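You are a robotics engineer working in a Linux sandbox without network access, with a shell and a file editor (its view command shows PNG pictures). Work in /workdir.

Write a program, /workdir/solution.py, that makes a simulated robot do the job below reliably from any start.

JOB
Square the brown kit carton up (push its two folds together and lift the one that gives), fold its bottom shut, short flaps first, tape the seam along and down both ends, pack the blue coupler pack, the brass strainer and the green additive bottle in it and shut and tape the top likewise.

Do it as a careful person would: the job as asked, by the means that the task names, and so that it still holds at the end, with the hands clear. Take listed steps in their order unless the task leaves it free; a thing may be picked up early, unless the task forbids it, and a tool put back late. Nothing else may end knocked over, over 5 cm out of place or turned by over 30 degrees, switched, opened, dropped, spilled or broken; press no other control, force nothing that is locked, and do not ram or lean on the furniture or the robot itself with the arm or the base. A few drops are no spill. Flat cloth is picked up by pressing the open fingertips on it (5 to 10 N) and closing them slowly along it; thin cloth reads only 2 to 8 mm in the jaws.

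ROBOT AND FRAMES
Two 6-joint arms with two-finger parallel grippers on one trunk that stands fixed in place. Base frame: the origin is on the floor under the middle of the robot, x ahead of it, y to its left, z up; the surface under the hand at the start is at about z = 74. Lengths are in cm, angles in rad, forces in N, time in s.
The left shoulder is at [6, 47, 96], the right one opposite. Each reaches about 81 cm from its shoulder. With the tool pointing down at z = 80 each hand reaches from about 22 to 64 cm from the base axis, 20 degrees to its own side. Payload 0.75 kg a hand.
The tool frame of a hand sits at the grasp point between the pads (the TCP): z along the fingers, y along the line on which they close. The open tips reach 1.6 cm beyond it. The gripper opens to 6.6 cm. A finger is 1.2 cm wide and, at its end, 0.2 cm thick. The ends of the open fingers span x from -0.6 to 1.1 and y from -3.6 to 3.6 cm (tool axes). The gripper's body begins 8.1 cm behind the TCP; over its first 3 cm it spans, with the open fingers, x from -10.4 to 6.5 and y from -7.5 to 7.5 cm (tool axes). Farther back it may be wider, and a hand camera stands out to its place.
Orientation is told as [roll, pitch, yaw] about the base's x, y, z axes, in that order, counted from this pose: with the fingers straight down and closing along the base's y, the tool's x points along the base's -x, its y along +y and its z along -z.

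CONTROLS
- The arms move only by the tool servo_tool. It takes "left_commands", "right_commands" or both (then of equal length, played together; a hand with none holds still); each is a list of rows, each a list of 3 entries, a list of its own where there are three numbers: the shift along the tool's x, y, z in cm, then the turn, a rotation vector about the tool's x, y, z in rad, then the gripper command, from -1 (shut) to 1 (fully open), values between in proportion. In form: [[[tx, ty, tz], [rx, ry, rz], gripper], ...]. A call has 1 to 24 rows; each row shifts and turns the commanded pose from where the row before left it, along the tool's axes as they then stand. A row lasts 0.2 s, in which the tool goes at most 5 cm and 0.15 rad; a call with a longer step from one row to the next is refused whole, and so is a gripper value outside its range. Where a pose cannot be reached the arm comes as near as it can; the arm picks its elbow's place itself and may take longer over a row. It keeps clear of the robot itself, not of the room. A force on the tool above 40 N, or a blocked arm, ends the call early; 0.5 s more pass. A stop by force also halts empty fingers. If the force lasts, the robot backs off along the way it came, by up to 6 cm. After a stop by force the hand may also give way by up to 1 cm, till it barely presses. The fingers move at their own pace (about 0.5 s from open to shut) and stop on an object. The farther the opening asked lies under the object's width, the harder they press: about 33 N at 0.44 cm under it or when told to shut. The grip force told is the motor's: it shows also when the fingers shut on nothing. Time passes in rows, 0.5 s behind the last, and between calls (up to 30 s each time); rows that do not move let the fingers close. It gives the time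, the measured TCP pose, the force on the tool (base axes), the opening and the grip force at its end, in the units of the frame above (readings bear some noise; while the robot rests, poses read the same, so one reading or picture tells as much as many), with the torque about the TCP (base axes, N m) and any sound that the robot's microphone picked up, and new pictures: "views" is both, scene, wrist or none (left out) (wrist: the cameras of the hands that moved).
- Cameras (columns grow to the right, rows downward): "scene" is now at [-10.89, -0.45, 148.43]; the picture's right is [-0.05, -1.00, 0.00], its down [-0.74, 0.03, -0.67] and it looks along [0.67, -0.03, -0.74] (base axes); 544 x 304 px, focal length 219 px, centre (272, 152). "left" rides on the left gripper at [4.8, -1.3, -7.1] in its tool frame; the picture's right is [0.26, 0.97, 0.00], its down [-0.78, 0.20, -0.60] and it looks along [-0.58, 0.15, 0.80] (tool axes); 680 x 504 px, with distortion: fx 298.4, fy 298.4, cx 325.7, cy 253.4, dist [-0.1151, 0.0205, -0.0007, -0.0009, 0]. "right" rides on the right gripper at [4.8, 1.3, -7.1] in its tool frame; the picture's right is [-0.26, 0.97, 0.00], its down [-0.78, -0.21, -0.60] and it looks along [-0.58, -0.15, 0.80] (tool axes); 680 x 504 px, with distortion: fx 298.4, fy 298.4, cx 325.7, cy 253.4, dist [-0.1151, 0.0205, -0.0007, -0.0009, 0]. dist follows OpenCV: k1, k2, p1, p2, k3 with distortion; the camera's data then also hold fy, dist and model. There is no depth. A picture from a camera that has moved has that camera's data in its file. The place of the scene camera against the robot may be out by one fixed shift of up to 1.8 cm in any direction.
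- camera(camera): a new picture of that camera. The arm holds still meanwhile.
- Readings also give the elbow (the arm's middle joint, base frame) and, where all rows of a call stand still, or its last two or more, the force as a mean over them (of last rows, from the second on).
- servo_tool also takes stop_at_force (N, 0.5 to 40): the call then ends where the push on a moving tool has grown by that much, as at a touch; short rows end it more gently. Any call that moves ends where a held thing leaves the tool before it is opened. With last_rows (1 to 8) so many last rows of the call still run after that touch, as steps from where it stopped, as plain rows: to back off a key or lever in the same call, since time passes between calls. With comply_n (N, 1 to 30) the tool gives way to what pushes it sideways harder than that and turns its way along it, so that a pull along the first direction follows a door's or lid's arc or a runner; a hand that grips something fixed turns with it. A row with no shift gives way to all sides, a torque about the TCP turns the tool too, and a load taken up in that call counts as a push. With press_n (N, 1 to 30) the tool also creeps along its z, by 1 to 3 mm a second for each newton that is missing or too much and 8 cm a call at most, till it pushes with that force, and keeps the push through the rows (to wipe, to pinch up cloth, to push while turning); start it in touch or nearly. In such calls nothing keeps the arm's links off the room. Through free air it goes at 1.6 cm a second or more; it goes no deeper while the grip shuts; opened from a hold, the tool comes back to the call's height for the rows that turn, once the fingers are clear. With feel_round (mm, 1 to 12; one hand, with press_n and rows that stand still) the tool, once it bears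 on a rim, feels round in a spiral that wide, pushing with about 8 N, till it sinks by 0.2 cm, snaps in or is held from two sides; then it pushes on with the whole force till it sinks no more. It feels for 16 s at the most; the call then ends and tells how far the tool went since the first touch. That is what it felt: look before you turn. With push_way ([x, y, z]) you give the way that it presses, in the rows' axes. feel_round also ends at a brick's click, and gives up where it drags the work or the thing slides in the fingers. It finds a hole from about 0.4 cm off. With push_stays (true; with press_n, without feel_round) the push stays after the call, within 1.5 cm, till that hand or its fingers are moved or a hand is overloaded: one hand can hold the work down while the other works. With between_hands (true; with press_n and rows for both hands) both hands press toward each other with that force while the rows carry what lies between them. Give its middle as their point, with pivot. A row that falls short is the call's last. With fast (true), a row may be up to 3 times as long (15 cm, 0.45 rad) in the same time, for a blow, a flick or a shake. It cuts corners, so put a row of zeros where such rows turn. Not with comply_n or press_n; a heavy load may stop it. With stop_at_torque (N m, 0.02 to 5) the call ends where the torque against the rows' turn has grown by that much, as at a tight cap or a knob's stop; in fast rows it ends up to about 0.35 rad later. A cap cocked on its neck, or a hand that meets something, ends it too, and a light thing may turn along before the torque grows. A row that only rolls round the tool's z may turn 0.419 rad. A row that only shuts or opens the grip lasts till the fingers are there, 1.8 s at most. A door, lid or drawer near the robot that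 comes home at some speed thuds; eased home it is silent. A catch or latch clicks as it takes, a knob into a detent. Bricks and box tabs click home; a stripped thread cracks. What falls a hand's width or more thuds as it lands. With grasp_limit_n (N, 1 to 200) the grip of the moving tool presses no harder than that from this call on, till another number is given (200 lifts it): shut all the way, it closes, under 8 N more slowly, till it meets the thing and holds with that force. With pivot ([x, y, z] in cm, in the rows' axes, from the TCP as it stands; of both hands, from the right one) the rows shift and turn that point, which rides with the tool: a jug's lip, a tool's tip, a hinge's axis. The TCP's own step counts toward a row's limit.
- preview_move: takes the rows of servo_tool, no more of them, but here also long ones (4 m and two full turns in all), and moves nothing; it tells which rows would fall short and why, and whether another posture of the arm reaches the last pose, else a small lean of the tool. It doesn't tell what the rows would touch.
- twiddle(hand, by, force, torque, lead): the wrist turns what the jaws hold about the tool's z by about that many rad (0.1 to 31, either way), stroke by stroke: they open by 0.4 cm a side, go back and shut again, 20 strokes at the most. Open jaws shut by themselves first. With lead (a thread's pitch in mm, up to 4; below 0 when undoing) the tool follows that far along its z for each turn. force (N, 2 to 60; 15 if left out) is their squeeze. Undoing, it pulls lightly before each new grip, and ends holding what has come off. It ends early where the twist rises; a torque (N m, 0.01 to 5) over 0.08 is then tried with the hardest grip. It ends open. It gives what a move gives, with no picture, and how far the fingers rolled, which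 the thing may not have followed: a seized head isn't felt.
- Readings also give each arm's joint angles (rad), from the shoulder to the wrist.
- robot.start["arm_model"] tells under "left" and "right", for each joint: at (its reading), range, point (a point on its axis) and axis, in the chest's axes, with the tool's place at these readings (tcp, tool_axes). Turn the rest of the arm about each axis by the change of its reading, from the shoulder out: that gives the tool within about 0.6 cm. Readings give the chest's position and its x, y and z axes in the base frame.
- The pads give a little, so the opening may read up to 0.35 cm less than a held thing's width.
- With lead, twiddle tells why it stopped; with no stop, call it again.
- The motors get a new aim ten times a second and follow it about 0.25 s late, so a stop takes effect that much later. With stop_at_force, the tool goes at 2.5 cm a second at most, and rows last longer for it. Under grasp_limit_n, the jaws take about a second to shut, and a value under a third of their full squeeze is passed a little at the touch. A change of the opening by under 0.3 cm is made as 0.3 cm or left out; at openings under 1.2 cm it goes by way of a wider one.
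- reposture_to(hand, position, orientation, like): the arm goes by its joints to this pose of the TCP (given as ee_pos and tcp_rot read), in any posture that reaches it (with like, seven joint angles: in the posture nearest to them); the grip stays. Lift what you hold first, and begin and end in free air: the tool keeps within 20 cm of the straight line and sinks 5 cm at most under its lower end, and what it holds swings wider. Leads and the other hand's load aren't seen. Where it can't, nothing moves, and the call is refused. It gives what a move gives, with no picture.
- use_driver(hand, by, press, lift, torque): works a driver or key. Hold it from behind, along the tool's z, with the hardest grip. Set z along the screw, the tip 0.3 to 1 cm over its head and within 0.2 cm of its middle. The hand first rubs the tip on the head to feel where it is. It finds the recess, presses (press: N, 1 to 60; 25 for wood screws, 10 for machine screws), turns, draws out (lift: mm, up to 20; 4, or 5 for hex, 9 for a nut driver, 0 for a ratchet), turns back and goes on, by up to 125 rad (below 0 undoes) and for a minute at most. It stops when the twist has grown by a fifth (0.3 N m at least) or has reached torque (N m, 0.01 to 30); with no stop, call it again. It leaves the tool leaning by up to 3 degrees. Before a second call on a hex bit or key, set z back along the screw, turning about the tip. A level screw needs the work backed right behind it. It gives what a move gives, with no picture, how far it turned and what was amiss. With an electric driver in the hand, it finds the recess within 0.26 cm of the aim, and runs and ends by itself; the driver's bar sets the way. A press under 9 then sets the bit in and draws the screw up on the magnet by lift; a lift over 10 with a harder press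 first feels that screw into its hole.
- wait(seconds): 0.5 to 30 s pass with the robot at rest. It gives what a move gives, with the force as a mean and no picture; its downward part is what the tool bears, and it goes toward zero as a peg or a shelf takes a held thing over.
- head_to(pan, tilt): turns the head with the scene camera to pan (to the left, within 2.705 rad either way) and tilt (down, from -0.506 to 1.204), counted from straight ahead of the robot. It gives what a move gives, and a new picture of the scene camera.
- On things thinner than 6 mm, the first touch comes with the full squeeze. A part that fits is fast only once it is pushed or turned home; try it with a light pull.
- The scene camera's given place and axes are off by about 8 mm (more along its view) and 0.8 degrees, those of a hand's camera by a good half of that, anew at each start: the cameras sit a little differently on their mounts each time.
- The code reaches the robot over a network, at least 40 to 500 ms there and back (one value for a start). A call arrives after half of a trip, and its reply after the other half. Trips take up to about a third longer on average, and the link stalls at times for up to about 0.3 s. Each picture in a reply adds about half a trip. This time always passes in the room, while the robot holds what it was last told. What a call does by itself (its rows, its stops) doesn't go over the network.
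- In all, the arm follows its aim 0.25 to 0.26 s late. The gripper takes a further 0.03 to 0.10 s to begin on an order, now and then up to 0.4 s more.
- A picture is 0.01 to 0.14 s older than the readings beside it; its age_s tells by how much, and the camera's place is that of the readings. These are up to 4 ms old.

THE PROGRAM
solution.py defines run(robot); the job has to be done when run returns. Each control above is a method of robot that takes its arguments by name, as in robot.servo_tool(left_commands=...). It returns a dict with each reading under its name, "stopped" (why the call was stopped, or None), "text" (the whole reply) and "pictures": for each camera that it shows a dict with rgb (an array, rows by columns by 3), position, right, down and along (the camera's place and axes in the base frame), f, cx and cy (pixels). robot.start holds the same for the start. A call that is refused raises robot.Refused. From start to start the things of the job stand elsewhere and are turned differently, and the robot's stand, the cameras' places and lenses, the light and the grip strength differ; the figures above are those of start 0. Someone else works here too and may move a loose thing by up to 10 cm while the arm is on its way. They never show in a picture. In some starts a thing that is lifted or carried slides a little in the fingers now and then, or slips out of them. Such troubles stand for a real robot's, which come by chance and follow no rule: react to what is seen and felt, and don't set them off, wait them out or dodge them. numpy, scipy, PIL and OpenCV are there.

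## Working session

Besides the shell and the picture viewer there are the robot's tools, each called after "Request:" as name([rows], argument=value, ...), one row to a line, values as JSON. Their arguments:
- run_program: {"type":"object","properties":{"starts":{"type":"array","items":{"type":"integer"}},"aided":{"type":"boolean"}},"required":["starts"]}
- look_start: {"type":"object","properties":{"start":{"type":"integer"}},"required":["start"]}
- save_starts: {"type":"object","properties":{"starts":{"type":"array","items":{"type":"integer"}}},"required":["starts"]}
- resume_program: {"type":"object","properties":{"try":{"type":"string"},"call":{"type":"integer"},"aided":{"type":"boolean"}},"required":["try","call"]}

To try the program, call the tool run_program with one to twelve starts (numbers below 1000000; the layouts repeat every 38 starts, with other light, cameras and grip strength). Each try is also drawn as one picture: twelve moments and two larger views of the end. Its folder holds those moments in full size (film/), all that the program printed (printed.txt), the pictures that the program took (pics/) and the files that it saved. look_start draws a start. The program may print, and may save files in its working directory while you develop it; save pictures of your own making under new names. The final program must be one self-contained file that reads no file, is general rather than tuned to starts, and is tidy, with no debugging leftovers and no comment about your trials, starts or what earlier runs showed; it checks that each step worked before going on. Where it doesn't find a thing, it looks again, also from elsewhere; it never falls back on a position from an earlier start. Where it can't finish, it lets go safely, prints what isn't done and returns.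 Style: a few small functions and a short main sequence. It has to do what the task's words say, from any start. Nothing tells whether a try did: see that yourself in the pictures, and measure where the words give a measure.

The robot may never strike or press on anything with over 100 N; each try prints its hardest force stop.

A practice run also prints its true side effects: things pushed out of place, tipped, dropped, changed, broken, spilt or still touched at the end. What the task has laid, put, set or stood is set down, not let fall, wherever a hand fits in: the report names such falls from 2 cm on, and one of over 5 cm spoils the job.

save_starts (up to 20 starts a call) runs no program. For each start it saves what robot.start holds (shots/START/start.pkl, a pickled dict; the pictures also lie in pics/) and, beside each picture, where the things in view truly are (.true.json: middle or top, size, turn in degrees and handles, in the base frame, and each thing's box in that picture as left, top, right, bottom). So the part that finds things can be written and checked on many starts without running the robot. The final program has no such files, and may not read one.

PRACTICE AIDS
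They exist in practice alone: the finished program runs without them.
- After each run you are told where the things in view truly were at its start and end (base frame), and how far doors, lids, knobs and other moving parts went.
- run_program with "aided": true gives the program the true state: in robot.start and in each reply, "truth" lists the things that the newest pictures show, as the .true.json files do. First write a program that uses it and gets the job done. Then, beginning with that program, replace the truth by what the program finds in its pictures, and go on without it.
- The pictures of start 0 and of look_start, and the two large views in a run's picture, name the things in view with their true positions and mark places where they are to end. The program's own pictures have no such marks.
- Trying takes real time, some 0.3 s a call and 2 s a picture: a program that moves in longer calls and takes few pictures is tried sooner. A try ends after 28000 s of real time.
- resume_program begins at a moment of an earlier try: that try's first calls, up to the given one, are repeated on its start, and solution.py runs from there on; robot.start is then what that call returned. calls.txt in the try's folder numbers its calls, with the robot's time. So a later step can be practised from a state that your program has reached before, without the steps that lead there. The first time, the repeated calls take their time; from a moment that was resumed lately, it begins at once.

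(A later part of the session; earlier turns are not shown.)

View /workdir/tmp/a.png

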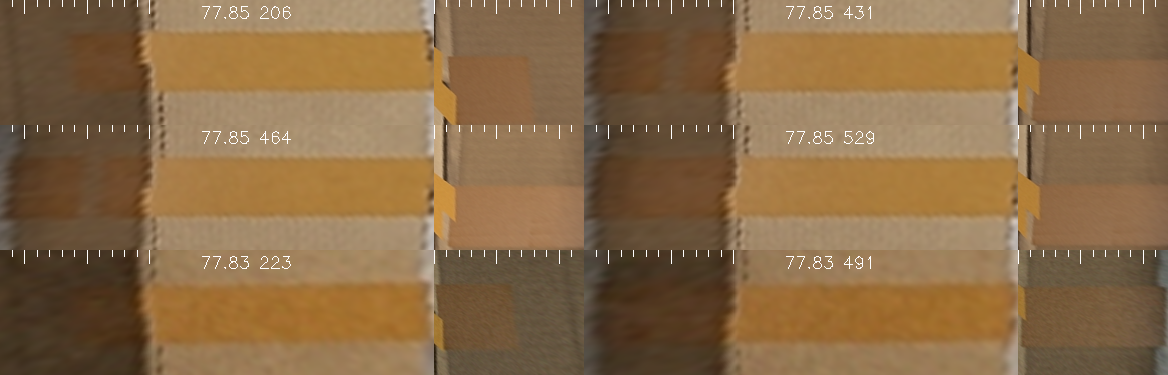

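```bash
cd /workdir; cat dev/tape.py
```

```text
# ---------------------------------------------------------------- taping

ROLLER = np.array([13.75, -5.1, 0])
HUB = np.array([3.3, 0.85, 2.3])
RED_EDGES = np.array([[x, y, 1.4 * s, 0, 0, s] for x in np.linspace(-14.5, -11, 4) for y, s in ((-2.5, -1), (-0.9, 1))]
                     + [[-15.2, -0.8, z, -0.8, 0.6, 0] for z in (-0.6, 0, 0.6)]
                     + [[3.3 + 3.6 * c, 0.85 + 3.6 * s, 2.65, 1.8 * c, 1.8 * s, 0] for c, s in COMPASS.T[::2]])
TAPE_EDGES = np.array([[x, 12.7 - 1.127 * x, 2.4 * s, 0, 0, s] for x in (12, 13, 14, 14.8) for s in (-1, 1)])


def handle(tilt=0.68, twist=0.0):
    """The tool frame on the tape gun's handle, in the gun's frame."""
    return frame([-4.9, -1.65, -0.9], turn(X, twist)) @ tool(0, [np.sin(tilt), 0, -np.cos(tilt)], -Y)


def over_gun(rig, G):
    """Joint vector over a gun that lies at G, and the grasp on it, twisted a little where the wrist is at its end."""
    for twist in (0, 0.03, -0.03, 0.06, -0.06, 0.1, -0.1):
        way = [frame(7.5 * Z) @ G @ handle(0.86, twist), G @ handle(twist=twist)]
        joints = np.array([rig.solve('right', T, (postures('right', T) or [REST])[0]) for T in way])
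        if np.abs(joints[:, 3]).max() < 3.02 and np.ptp(joints[:, 3]) < 1.5:
            return joints[0], way[1]
    raise Stuck('the tape gun lies out of reach')


def hold(rig, H):
    """Note how the right hand holds the gun: its tool frame in the gun's frame, or None."""
    rig.held = H
    rig.load['right'] = [] if H is None else [(carry(inv(H), [3.3, 0, 0]), 4.2 * Z)]
    rig.point['right'] = TIP if H is None else carry(inv(H), ROLLER)
    rig.hull['right'] = HULL if H is None else np.vstack([HULL, carry(inv(H), block((-15.5, 4, 15.5), (-6.3, 4), (-3, 3)))])


def take_gun(rig, G):
    """Grasp the gun that lies near G by its handle, once the hand's camera sees it where it is aimed at."""
    rig.grip['right'] = 1
    for _ in range(4):
        rig.travel(views='wrist', right=over_gun(rig, G)[0])
        seen, before = find_thing(rig.views()[0], GUN) or find_thing(rig.look('scene'), GUN), G
        if not seen:
            raise Stuck('the tape gun is not in its place')
        G = seen.frame
        if np.abs((G - before)[:2] * [8, 8, 8, 1]).max() < 1.5:
            break
    above, grasp = over_gun(rig, G)
    rig.move(speed=8, rest=1, right=[above, grasp])
    rig.trim('right')
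    rig.jaws(right=3.4)
    rig.jaws(right=0)
    if not 1.6 < rig.width('right') < 2.8:
        raise Stuck('the tape gun was not grasped')
    hold(rig, handle())
    rig.move(speed=6, right=above)


def put_gun_back(rig):
    above, grasp = over_gun(rig, rig.home)
    rig.travel(speed=14, right=above)
    rig.move(speed=6, rest=1, right=frame(0.2 * Z) @ grasp)
    hold(rig, None)
    rig.jaws(right=6.6)
    rig.move(speed=12, right=above)


def tidy_gun(rig):
    """See that the gun lies where it was found; if not, slide it there by its hub and swing its handle round."""
    for _ in range(9):
        rig.travel(left=REST, right=REST)
        G = search(rig, GUN)
        hub, way, yaw = carry(G, HUB), carry(rig.home - G, HUB), place_of(inv(G) @ rig.home)[2]
        if np.linalg.norm(way) > (3 if abs(yaw) < 0.25 else 8):
            drag(rig, {'right': tips(hub, -Z, -X)}, frame(way))
        elif abs(yaw) >= 0.25:
            swing = frame(hub, turn(Z, np.sign(yaw) * min(abs(yaw) + 0.15, 1))) @ frame(-hub)
            drag(rig, {'right': G @ tips([-10, -1.65, -0.5], -Z, -np.copysign(X, G[0, 0]))}, swing)
        else:
            return
    raise Stuck('the tape gun is not back in its place')


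def measure_grip(rig):
    """See from the edges of its handle, hub and tape how the upright gun sits in the hand: pitched, slid and sunk."""
    def contrast(edges, hue):
        image = view.vivid * ((view.hue + 30) % 360 < hue + 30)
        inner, outer = ((edges[:, :3] + s * edges[:, 3:]) @ guns[:, :3, :3].transpose(0, 2, 1) + guns[:, None, :3, 3]
                        for s in (-0.45, 0.45))
        return np.nan_to_num(sample(image, view.pixels(inner)) - sample(image, view.pixels(outer))).sum(1)
    view = rig.look('scene')
    slips = block(np.linspace(-0.4, 0.4, 55), np.linspace(-3, 1.5, 19), np.linspace(-1.6, 1.6, 17))
    guns = rig.pose('right') @ inv([frame([slid, 0, sunk]) @ handle(0.68 + pitch) for pitch, slid, sunk in slips])
    score = contrast(RED_EDGES, 17) + contrast(TAPE_EDGES, 50) - np.abs(slips) @ [0.7, 0.03, 0.2]
    if score.max() < 1.4:
        raise Stuck('the tape gun sits badly in the hand')
    pitch, slid, sunk = slips[score.argmax()]
    hold(rig, frame([slid * (abs(slid) > 1.1), 0, sunk]) @ handle(0.68 + pitch))


def seam(rig):
    """The frame on the middle of the seam that is up."""
    return on_table(*rig.carton[:3]) @ frame((HINGE[rig.shape] + 0.55) * Z)


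def gun_at(rig, along, z, tilt, yaw=0.0):
    """The tool frame that has the gun's roller at a place by the seam, its handle tilted ahead by so many degrees."""
    a, sag = np.radians(tilt), 0.013 * tilt - 0.15
    G = seam(rig) @ frame([along, sag, z], turn(Z, yaw)) @ tool(0, -Y, [np.cos(a), 0, np.sin(a)]) @ frame(-ROLLER)
    return eased('right', G @ rig.held, 59.8, rig.point['right'])


def roll(rig, stops, push=(0, 0, 0), speed=3.5):
    """Take the gun through its stops; gives what was heard: tape rips as it is laid and snaps as it is cut."""
    rig.move(speed=speed, rest=1, push={'right': seam(rig)[:3, :3] @ push}, right=[gun_at(rig, *stop) for stop in stops])
    return rig.heard


def lay(rig, start, end, push, speed):
    """Roll from one stop to the next under a push. Till the tape is heard to take,
    go over that stretch again, pressing harder and a little to either side."""
    def stroke(push):
        roll(rig, [start], push, speed)
        heard = roll(rig, [end], push, speed)
        if np.linalg.norm(np.cross(rig.lag('right'), seam(rig)[:3, :3] @ unit(push))) > 2:
            raise Stuck('the roller is caught')
        return 'rip' in heard
    if stroke(push):
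        return True
    grip, off = rig.held, -0.8 * unit(push)[[0, 2, 1]]
    for shift in (-0.9, 0.9, -1.8, 1.8, 0):
        roll(rig, [end + off])
        hold(rig, frame(shift * Z) @ grip)
        roll(rig, [start + off])
        if stroke(1.35 * push):
            return True
    return False


def start_strip(rig):
    """Stick the tape to the far wall and roll it up onto the seam, passing the edge without pressing.
    The seam then tells how far the roller stands out of the hand."""
    shown = gun_at(rig, 16, 1, 0, yaw=-0.35)
    rig.travel(speed=14, right=rig.solve('right', shown, postures('right', shown)[0]))
    measure_grip(rig)
    roll(rig, [(14.8, -5.3, -3)], speed=7)
    roll(rig, [(13.5, -5.3, -3)])
    if not all(lay(rig, (12.5, a, -3), (12.5, b, -3), -8 * X, 1.5) for a, b in ((-4.6, -2.5), (-2.5, -0.3))):
        raise Stuck('the tape does not stick to the end wall')
    roll(rig, [(13, 0.2, -3)], speed=1.5)
    roll(rig, [(12.8, 2.7, 3), (9.4, 2.7, 6)])
    if not lay(rig, (9.15, 1, 8), (6.5, 1, 8), -7 * Z, 2.5):
        raise Stuck('the tape does not stick to the seam')
    hold(rig, frame((0.3 - rig.lag('right')[2]) * X) @ rig.held)
    lay(rig, (6.5, 1, 8), (4, 1, 8), -7 * Z, 3)


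def finish_strip(rig):
    """Roll on along the seam, pass the edge without pressing, and roll down the near wall."""
    stops = [(4, 1, 8), (-1.5, 1.1, 15), (-6.5, 1.1, 30), (-11.4, 1.1, 46)]
    for start, end in zip(stops, stops[1:]):
        lay(rig, start, end, -7 * Z, 4)
    roll(rig, [(-12.2, 1.4, 48)], speed=2)
    roll(rig, [(-13.9, 1.3, 56), (-13.9, -1.3, 68), (-13.2, -1.3, 68)], speed=4)
    roll(rig, [(-12.5, -1.2, 68)], 6 * X, 1.5)
    lay(rig, (-12.5, -2.3, 67), (-12.5, -5.1, 64), 6 * X, 1.5)


def cut_strip(rig):
    """Rock the gun back onto its blade till the tape is heard to part."""
    for z, tilt in ((-5, 50), (-4.8, 43), (-4.5, 37), (-3.8, 37), (-3.5, 50), (-3.2, 38), (-3, 28)):
        clear = max(2.55 * np.cos(np.radians(tilt)) - np.sin(np.radians(tilt)) - 1.2, 0)
        if roll(rig, [(-12.5 - clear, z, tilt)], 5 * X).endswith('snap'):
            return
    raise Stuck('the tape was not cut')


def lift_gun(rig):
    """Draw the gun off the carton: out from the wall that it is at, up, and away to the right."""
    G = inv(seam(rig)) @ rig.target('right') @ inv(rig.held)
    (along, across, z), tilt = carry(G, ROLLER), np.degrees(np.arctan2(G[0, 0], -G[2, 0]))
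    if abs(across) < 10:
        along = 16 * np.sign(along) if z < 0.5 else along
        roll(rig, [(along, z + 1, tilt)])
        away = gun_at(rig, along, 21.5 - HINGE[rig.shape], min(tilt, 30))
        rig.move(speed=12, right=[away, frame([3, -32, 0]) @ away])


def bear_down(rig, T):
    """Press the left hand on the long flaps at T, and follow them as far as they give."""
    for _ in range(3):
        rig.move(speed=1, rest=1, push={'left': -13 * Z}, left=T)
        if rig.lag('left')[2] > -0.12:
            break
        T = frame(max(rig.lag('left')[2], -0.4) * Z) @ T


def tape(rig):
    """Lay a strip of tape while the left hand holds the long flaps down and makes way for the gun."""
    holding = rig.target('left')
    take_gun(rig, rig.home)
    bear_down(rig, holding)
    see(rig)
    start_strip(rig)
    aside = seam(rig) @ tips([-1, 6.5, 0], [0, -0.75, -1], -Z)
    rig.move(speed=7, push={'left': 0 * Z}, left=[frame(2 * Z) @ rig.target('left'), frame(2 * Z) @ aside, aside])
    rig.move(rest=1, push={'left': -18 * Z}, left=aside)
    finish_strip(rig)
    cut_strip(rig)
    lift_gun(rig)
    rig.move(speed=3, push={'left': 0 * Z}, left=frame(Z) @ aside)
    rig.move(left=[frame(3 * Z) @ aside, frame([0, 8, 8]) @ aside])
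    put_gun_back(rig)


def band(view, U, points):
    """How far off the seam the tape passes each of the points; not a number where none is seen."""
    across = np.arange(-6.5, 6.51, 0.25)
    vivid = sample(view.vivid, view.pixels(carry(U, points[:, None] + across[:, None] * Y)))
    middles = across[12:-12]
    windows = np.abs(across - middles[:, None]) < 2.4
    contrast = vivid @ (windows / windows.sum(1)[:, None] - ~windows / (~windows).sum(1)[:, None]).T
    return np.where(contrast.max(1) > 0.05, middles[contrast.argmax(1)], np.nan)


def taped(rig):
    """See whether the tape covers the seam and runs down both end walls."""
    rig.travel(left=REST, right=REST)
    see(rig, bend=0.1)
    S, tail = seam(rig), block([11.4], [0], (-1.5, -3, -4.7))
    front = band(rig.look('scene'), S, np.vstack([block(np.linspace(-10.2, 10.2, 12), [0], [0]), tail * [-1, 1, 1]]))
    rig.travel(views='wrist', right=[gaze('right', carry(S, [22, -12, 15]), carry(S, [11, 0, -3]), 2.0)])
    back = band(rig.views()[0], S, tail * [1, 1, 0.9])
    rig.travel(right=REST)
    return (np.abs(front) < 1.9).all() and (np.abs(back) < 2.8).all()


def shut(rig):
    """Fold the end of the carton that is up, short flaps first, and tape it."""
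    tidy_gun(rig)
    long_flaps = rig.carton[4::2]
    if long_flaps.min() > 1.4 and taped(rig):
        return
    if long_flaps.max() < 0.35:
        fold_short(rig)
    elif astray(rig):
        bring_back(rig)
    fold_long(rig)
    tape(rig)
    tidy_gun(rig)
    if not taped(rig):
        raise Stuck('the tape does not cover the seam and both ends')


# ---------------------------------------------------------------- the job

STEPS = (('finding the carton', calibrate, ()),
         ('making room for the carton', make_room, ()),
         ('squaring it up', square_up, (tube,)),
         ('standing it bottom up', stand_up, (tube, upended)),
         ('shutting and taping its bottom', shut, (upended,)),
         ('turning it over', turn_over, (upended, upright)),
         ('spreading its top flaps', spread_flaps, (upright,)),
         ('packing the three things', pack, (upright,)),
         ('shutting and taping its top', shut, (upright,)))


def let_go(rig):
    """Lay down what the hands hold, draw them back and take them out of the way."""
    rig.anchor(*SIDE)
    careful = suppress(Stuck, rig.robot.Refused)
    for _ in range(3):
        with careful:
            if rig.held is not None and rig.width('right') > 1.5:
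                lift_gun(rig)
                put_gun_back(rig)
    hold(rig, None)
    for hand in SIDE:
        with careful:
            if rig.grip[hand] == -1 and rig.width(hand) > 1.5:
                low = frame((TABLE + 3 - rig.target(hand)[2, 3]) * Z) @ rig.target(hand)
                rig.attempt(speed=3, stop_at_force=15, **{hand: eased(hand, low)})
        with careful:
            rig.jaws(**{hand: 6.6})
            rig.move(speed=8, **{hand: eased(hand, rig.target(hand) @ frame(-7 * Z))})
    with careful:
        rig.travel(left=REST, right=REST)


def persist(rig, step, shapes):
    """Do a step; after a failure, look at the carton anew and try again."""
    for again in range(4):
        try:
            if again and rig.shape in shapes:
                see(rig, *[(shape, angles) for shape in shapes for angles in FORMS[shape]], bend=0.2)
            step(rig)
            return True
        except (Stuck, rig.robot.Refused) as trouble:
            print('Trouble: %s.' % trouble)
            let_go(rig)
    return False


def run(robot):
    rig = Rig(robot)
    for k, (_, step, shapes) in enumerate(STEPS):
        if not persist(rig, step, shapes):
            print('Not done: %s.' % ', '.join(name for name, _, _ in STEPS[k:]))
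            return
    print('The carton is packed and taped.')
```

```bash
cd /workdir; cat dev/tails.py; cat runs/077_start85/printed.txt | head -40; cat runs/077_start83/printed.txt | head -30; cat runs/077_start76/printed.txt | head
```

```text
# unrolled picture of the seam track: near wall (scene), top (scene), far wall (wrist); 1 cm ticks
exec(open('/workdir/dev/off.py').read())
rows=[]
for run in sys.argv[1:]:
    L=load(run); ns=[n[0] for n in L[0]['notes'] if n[1]=='band']; E={e['n']:e for e in L[1:]}
    for a,b in zip(ns[::2],ns[1::2]):
        st=E[b]['rig']; top=HINGE[globals()[st['shape']]]+.55; S=on_table(*st['carton'][:3])@frame(top*Z)
        vs=View('scene',E[a]['r']['pictures']['scene'],None).correct(st['cal']); vw=View('right',E[b]['r']['pictures']['right'],qq(E[b]['r'],'right')).correct(st['cal'])
        ys=np.arange(-5,5,.08)
        def patch(v,P):
            px=v.pixels(carry(S,P[None]+ys[:,None,None]*Y)).astype(np.float32); return cv2.remap(v.rgb[:,:,::-1].copy(),px[...,0],px[...,1],cv2.INTER_CUBIC)
        d=np.arange(0,12,.08); s=np.arange(-11.36,11.36,.08)
        im=np.hstack([patch(vs,block([-11.36],[0],-d[::-1])),patch(vs,block(s,[0],[0])),patch(vw,block([11.36],[0],-d))])
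        for k in range(0,12,1):
            for x in (149-int(k/.08),150+len(s)+int(k/.08)): im[:(14 if k%5==0 else 7),x]=255
        cv2.putText(im,f'{run} {a}',(200,18),0,.55,(255,255,255),1); rows.append(im)
if len(rows)%2: rows.append(rows[0]*0)
cv2.imwrite('tmp/a.png',np.vstack([np.hstack(rows[i:i+2]) for i in range(0,len(rows),2)]))
[1@11] [2@60] [3@96] [4@113] [5@209] [6@227] [7@236] [8@304] Trouble: the tape was not cut.
  at 410 ['shut:1563', 'tape:1523']
Trouble: an arm was stopped on its way.
  at 450 ['shut:1563', 'tape:1515', 'take_gun:1370']
[end@532]
band 0.0 2.5 [ 0.    0.    0.    0.    0.    0.    0.    0.    0.    0.    0.   -0.25  0.    0.     nan] 2.0 [ 0.    0.    0.    0.    0.    0.    0.    0.    0.    0.    0.   -0.25  0.    0.     nan] 2.25 0.0 2.0
[1@11] [2@68] [3@103] [4@120] [5@226] [6@244] [7@253] [8@322] Trouble: an arm was stopped on its way.
  at 361 ['shut:1563', 'tape:1518', 'start_strip:1458', 'travel:467']
Trouble: an arm was stopped on its way.
  at 461 ['shut:1563', 'tape:1527', 'put_gun_back:1375', 'travel:467']
[end@494]
band 0.25 0.25 0.25 0.25
[1@11] [2@66]   STOP 91 row 3 (right hand): the force on the tool passed its limit at 40 N (the readings are from after the stop)
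Trouble: an arm was stopped on its way.
  at 93 ['square_up:1134', 'raise_walls:1117']
[3@137] [4@154] [5@239] [6@257] [7@266] [8@339] [end@424]
band 0.25 0.5 0.25 0.5
```

```bash
cd /workdir; cat final; cat dev/kin.py dev/vis.py
```

```text
#!/bin/bash
cd /workdir; (for f in $(cat dev/BASE); do cat dev/$f.py; done) > solution.py; python3 -m py_compile solution.py; wc solution.py
import itertools
from collections import namedtuple
from contextlib import suppress
from dataclasses import dataclass

import numpy as np
from numpy.linalg import inv
from scipy.ndimage import map_coordinates
import cv2
from scipy.spatial.transform import Rotation

TABLE = 74.0
SIDE = {'left': 1.0, 'right': -1.0}
X, Y, Z = np.eye(3)
QUARTER = np.pi / 2
DOWN = np.diag([-1.0, 1.0, -1.0])
UPPER, BEND, FORE, HAND = 30.585, 0.196, 30.0, 19.97
LOW = np.array([-3.05, -1.81, 0.035, -3.05, -1.83, -3.05])
HIGH = np.array([3.05, 1.22, 3.10, 3.05, 2.19, 3.05])


def turn(axis, angle):
    """Rotation matrix about a unit axis."""
    return cv2.Rodrigues(np.asarray(axis, float) * float(angle))[0]


def rotvec(R):
    return Rotation.from_matrix(R).as_rotvec()


def unit(v):
    return np.asarray(v, float) / np.linalg.norm(v)


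def wrap(a, period=2 * np.pi):
    return (a + period / 2) % period - period / 2


def frame(p, R=np.eye(3)):
    T = np.eye(4)
    T[:3, :3], T[:3, 3] = R, p
    return T


def chain(hand, q):
    """The joints' points and axes, and the tool frame, at the joint angles q."""
    s = -SIDE[hand]
    shoulder = np.array([6.0, -47.0 * s, 96.0])
    A = turn(Z, s * q[0])
    B = A @ turn(Y, q[1] + q[2])
    C = B @ turn(Z, s * q[3]) @ turn(Y, q[4])
    elbow = shoulder + A @ turn(Y, q[1] + BEND)[:, 2] * UPPER
    wrist = elbow + B[:, 2] * FORE
    return (np.array([shoulder, shoulder, elbow, wrist, wrist, wrist]),
            np.array([s * Z, A[:, 1], A[:, 1], s * B[:, 2], C[:, 1], s * C[:, 2]]),
            frame(wrist + C[:, 2] * HAND, C @ turn(Z, s * q[5])))


def forward(hand, q):
    return chain(hand, q)[2]


def torques(hand, q, loads):
    """Joint torques (N m) of forces (base axes) that act at points of the tool frame."""
    points, axes, T = chain(hand, q)
    return sum((np.cross(T[:3] @ np.r_[at, 1] - points, force) * axes).sum(1) for at, force in loads) / 100


def own_weight(hand, q):
    points, axes, _ = chain(hand, q)
    elbow, wrist = (points[2:4] - points[0]) @ np.cross(axes[1], Z)
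    links = [0, 0.0916 * elbow + 0.0368 * wrist, 0.0368 * (wrist - elbow), 0, 0, 0]
    return torques(hand, q, [([-1.5, 0, -11], -7.84 * Z)]) + links


def postures(hand, T):
    """The two elbow-up joint vectors that give the tool frame T; none if it is too far."""
    s = -SIDE[hand]
    w = T[:3, 3] - HAND * T[:3, 2] - [6.0, -47.0 * s, 96.0]
    d = np.linalg.norm(w)
    if not 12 < d < UPPER + FORE - 0.1:
        return []
    yaw = np.arctan2(w[1], w[0])
    upper = np.arccos(w[2] / d) - np.arccos((UPPER ** 2 + d * d - FORE ** 2) / (2 * UPPER * d))
    fore = np.arccos(w[2] / d) + np.arccos((FORE ** 2 + d * d - UPPER ** 2) / (2 * FORE * d))
    M = (turn(Z, yaw) @ turn(Y, fore)).T @ T[:3, :3]
    a, b = np.arctan2(M[1, 2], M[0, 2]), np.arccos(np.clip(M[2, 2], -1, 1))
    c = np.arctan2(M[2, 1], -M[2, 0])
    arm = [s * yaw, upper - BEND, fore - upper + BEND]
    return [np.array(arm + [s * a, b, s * c]),
            np.array(arm + [wrap(s * a + np.pi), -b, wrap(s * c + np.pi)])]


def inverse(hand, T, near):
    options = postures(hand, T)
    return min(options, key=lambda q: np.abs(q - near).sum()) if options else None


def tool(p, along, closing):
    """Tool frame at p with the fingers along one direction, closing nearest to another."""
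    z = unit(along)
    y = unit(np.asarray(closing, float) - z * np.dot(closing, z))
    return frame(p, np.column_stack([np.cross(y, z), y, z]))


def blend(A, B, t):
    return frame(A[:3, 3] + t * (B[:3, 3] - A[:3, 3]), A[:3, :3] @ turn(rotvec(A[:3, :3].T @ B[:3, :3]), t))


# ---------------------------------------------------------------- pictures

PLATE_TOP = np.array([[18.3, -55, 84.3], [18.3, 55, 84.3], [0, 55, 84.3], [0, -55, 84.3]])


def carry(T, points):
    return np.asarray(points, float) @ T[:3, :3].T + T[:3, 3]


def scatter(frames, points):
    """Each point carried by its own frame."""
    return np.einsum('nij,nj->ni', frames[:, :3, :3], points) + frames[:, :3, 3]


def nudge(x):
    """Frame from a shift and a rotation vector."""
    return frame(x[:3], turn(x[3:6], 1))


def on_table(x, y, yaw):
    return frame([x, y, TABLE], turn(Z, yaw))


def place_of(T):
    return np.array([T[0, 3], T[1, 3], np.arctan2(T[1, 0], T[0, 0])])


def joint_error(hand, q, cal):
    """True less read joint angles: fixed offsets, and a shoulder that bends under the arm."""
    return cal[6:12] + cal[12] * own_weight(hand, q) * np.eye(6)[1]


def true_pose(hand, q, cal):
    return forward(hand, q + joint_error(hand, q, cal))


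class View:
    """One picture, its lens, and the colour maps that the searches run on."""

    def __init__(self, name, picture, q):
        self.name, self.q, self.rgb = name, q, picture['rgb']
        self.pose = frame(picture['position'], np.array([picture[k] for k in ('right', 'down', 'along')]).T)
        self.tool = np.eye(4) if q is None else forward(name, q)
        self.mount = inv(self.tool) @ self.pose
        self.focal = np.array([picture['f'], picture.get('fy', picture['f'])])
        self.centre = np.array([picture['cx'], picture['cy']]) - 0.5
        self.dist = np.array(picture.get('dist', np.zeros(5)), float)
        smooth = cv2.GaussianBlur(self.rgb.astype(np.float32), (0, 0), 0.8)
        flat = smooth[::4, ::4].reshape(-1, 3)
        white = np.median(flat[flat.min(1) >= np.percentile(flat.min(1), 92)], axis=0)
        if np.ptp(white) > 0.25 * white.max():
            white = np.full(3, white.max())
        self.colour = smooth / white
        if q is None:
            cv2.fillPoly(self.colour, [self.pixels(PLATE_TOP).astype(np.int32)], (0, 0, 0))
        r, g, b = self.colour.transpose(2, 0, 1)
        self.bright = self.colour.max(2)
        self.brown = (r - b) / (r + b + 0.15)
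        self.hue = cv2.cvtColor(cv2.GaussianBlur(self.colour.astype(np.float32), (0, 0), 0.8), cv2.COLOR_RGB2HSV)[..., 0]
        self.vivid = np.ptp(self.colour, axis=2) / (self.bright + 0.2)

    def correct(self, cal):
        """Take the camera's pose from a calibration."""
        c = cal[self.name]
        self.tool = np.eye(4) if self.q is None else true_pose(self.name, self.q, c)
        self.pose = self.tool @ self.mount @ nudge(c)
        return self

    def pixels(self, points):
        d = (np.asarray(points, float) - self.pose[:3, 3]) @ self.pose[:3, :3]
        xy = d[..., :2] / np.maximum(d[..., 2:], 0.1)
        r = np.minimum((xy ** 2).sum(-1, keepdims=True), 4.0)
        k1, k2, p1, p2, _ = self.dist
        skew = np.array([p2, p1])
        return (xy * (1 + k1 * r + k2 * r * r + 2 * (xy @ skew)[..., None]) + r * skew) * self.focal + self.centre

    def rays(self, pixels):
        xy = (np.asarray(pixels, float).reshape(-1, 1, 2) - self.centre) / self.focal
        xy = cv2.undistortPointsIter(xy, np.eye(3), self.dist, None, None, (cv2.TERM_CRITERIA_COUNT, 20, 0))[:, 0]
        return np.column_stack([xy, np.ones(len(xy))]) @ self.pose[:3, :3].T

    def on_level(self, pixels, z):
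        rays = self.rays(pixels)
        return self.pose[:3, 3] + rays * ((z - self.pose[2, 3]) / np.minimum(rays[:, 2:], -1e-3))


def sample(image, pixels):
    return map_coordinates(image, [pixels[..., 1], pixels[..., 0]], order=1, cval=np.nan)


def first_hit(eye, points, frames, halves):
    """Share of the way from the eye to each point at which the first box is met."""
    back = inv(frames)
    start = (back[:, :3, :3] @ eye + back[:, :3, 3])[:, None]
    way = (points - eye) @ back[:, :3, :3].transpose(0, 2, 1) + 1e-9
    a, b = (-halves[:, None] - start) / way, (halves[:, None] - start) / way
    enter, leave = np.minimum(a, b).max(2), np.maximum(a, b).min(2)
    return np.where((enter < leave) & (enter > 0), enter, np.inf).min(0)


def outline(view, frames, halves, step=1.0):
    """Points on the silhouette of a set of boxes: box index, place in the box, pixel, outward normal."""
    eye, found = view.pose[:3, 3], []
    for i, (T, h) in enumerate(zip(frames, halves)):
        c = carry(inv(T), eye)
        for a, s, t in itertools.product(range(3), (-1, 1), (-1, 1)):
            corner, along = np.roll([0, s, t], a), np.eye(3)[a]
            if h[a] > 0.6 and np.count_nonzero(corner * c > h) == 1:
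                p = corner * h + np.linspace(0.4 - h[a], h[a] - 0.4, int(2 * h[a] / step) + 1)[:, None] * along
                out = unit(np.cross(along, p[0] - c))
                out = T[:3, :3] @ out * np.sign(out @ corner)
                found.append((np.full(len(p), i), p, carry(T, p), np.tile(out, (len(p), 1))))
    index, local, world, out = (np.concatenate(v) for v in zip(*found))
    out *= np.linalg.norm(world - eye, axis=1, keepdims=True) / view.focal[0]
    free = (world - eye) @ view.pose[:3, 2] > 2
    for gap in (0.3, 2.0, 5.0):
        free &= np.isinf(first_hit(eye, world + gap * out, frames, halves))
    pixel = view.pixels(world[free])
    tangent = view.pixels(world[free] + 0.01 * np.cross(out[free], world[free] - eye)) - pixel
    normal = tangent[:, ::-1] * [-1, 1] / np.linalg.norm(tangent, axis=1, keepdims=True)
    return index[free], local[free], pixel, normal


def brown_edges(view, pixel, normal, reach):
    """Where brown ends along each normal, and which of these edges are clear."""
    steps = np.arange(-reach - 3, reach + 3.1)
    line = pixel[:, None] + steps[:, None] * normal[:, None]
    brown, bright = sample(view.brown, line), sample(view.bright, line)
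    blue = sample(view.colour[..., 2], line)
    drop = np.nan_to_num(brown[:, :-4] - brown[:, 4:])
    clear = (drop > 0.055) & (brown[:, :-4] > 0.09) & (brown[:, 4:] < 0.11) & (bright[:, 4:] > 0.42)
    score = np.nan_to_num(blue[:, 3:-1] - blue[:, 1:-3])
    best = np.clip((score * clear * (1 - 0.5 * np.abs(steps[2:-2]) / (reach + 1))).argmax(1), 1, score.shape[1] - 2)
    rows = np.arange(len(pixel))
    a, b, c = (score[rows, best + k] for k in (-1, 0, 1))
    offset = steps[best + 2] + np.clip(0.5 * (a - c) / np.minimum(a - 2 * b + c, -1e-6), -0.5, 0.5)
    return pixel + offset[:, None] * normal, clear[rows, best] & (b > 0.03) & (b >= np.maximum(a, c))


def match(view, model, reach, edges=brown_edges):
    index, local, pixel, normal = outline(view, *model)
    seen, good = edges(view, pixel, normal, reach)
    return index[good], local[good], seen[good], normal[good]


def misfit(view, frames, matches):
    index, local, seen, normal = matches
    return ((view.pixels(scatter(frames[index], local)) - seen) * normal).sum(1)


def settle(residual, x, prior, spread, noise, rounds=3, trust=0.15):
    """Robust Gauss-Newton steps on pixel residuals, with a Gaussian prior."""
    x = np.array(x, float)
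    for _ in range(rounds):
        r = residual(x)
        J = np.column_stack([(residual(x + d * 1e-3) - r) * 1e3 for d in np.diag(spread)])
        w = trust / (noise ** 2 + r ** 2)
        x -= spread * np.linalg.solve(J.T @ (J * w[:, None]) + np.eye(len(x)), J.T @ (w * r) + (x - prior) / spread)
    return x


# ---------------------------------------------------------------- the carton's shape

LENGTH, WIDTH, DEPTH, BOARD, FLAP, SLOT = 22.0, 15.0, 10.0, 0.36, 7.6, 0.35
LYING = np.column_stack([X, -Z, Y])


def carton(T, angle=np.pi / 2, bottom=np.zeros(4), top=np.zeros(4)):
    """The twelve boards of the carton. Its frame has x along the seam and z from bottom to top;
    the walls are counted -x, -y, +x, +y, and a flap's angle grows as it is folded in."""
    slant = WIDTH / 2 * np.array([np.cos(angle), -np.sin(angle), 0])
    corners = [s * LENGTH / 2 * X + t * slant for s, t in ((-1, -1), (-1, 1), (1, 1), (1, -1), (-1, -1))]
    frames, halves = [], []
    for i, (a, b) in enumerate(zip(corners, corners[1:])):
        half, height = np.linalg.norm(b - a) / 2, DEPTH / 2 + BOARD * (0.5 + i % 2)
        R = turn(Z, np.arctan2(b[1] - a[1], b[0] - a[0]))
        wall = T @ frame((a + b) / 2 - R[:, 1] * BOARD / 2, R)
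        frames.append(wall)
        halves.append([half, BOARD / 2, height])
        for end, fold in ((-1, bottom[i]), (1, top[i])):
            frames.append(wall @ frame(end * height * Z, turn(X, -end * fold)) @ frame(end * FLAP / 2 * Z))
            halves.append([half - SLOT, BOARD / 2, FLAP / 2])
    return np.array(frames), np.array(halves)


def lying(x, y, yaw, angle):
    """Frame of the carton on its long wall; x, y is the middle of that wall."""
    return frame([x, y, TABLE + BOARD], turn(Z, yaw)) @ frame(WIDTH / 2 * np.array([np.cos(angle), 0, np.sin(angle)]), LYING)
```

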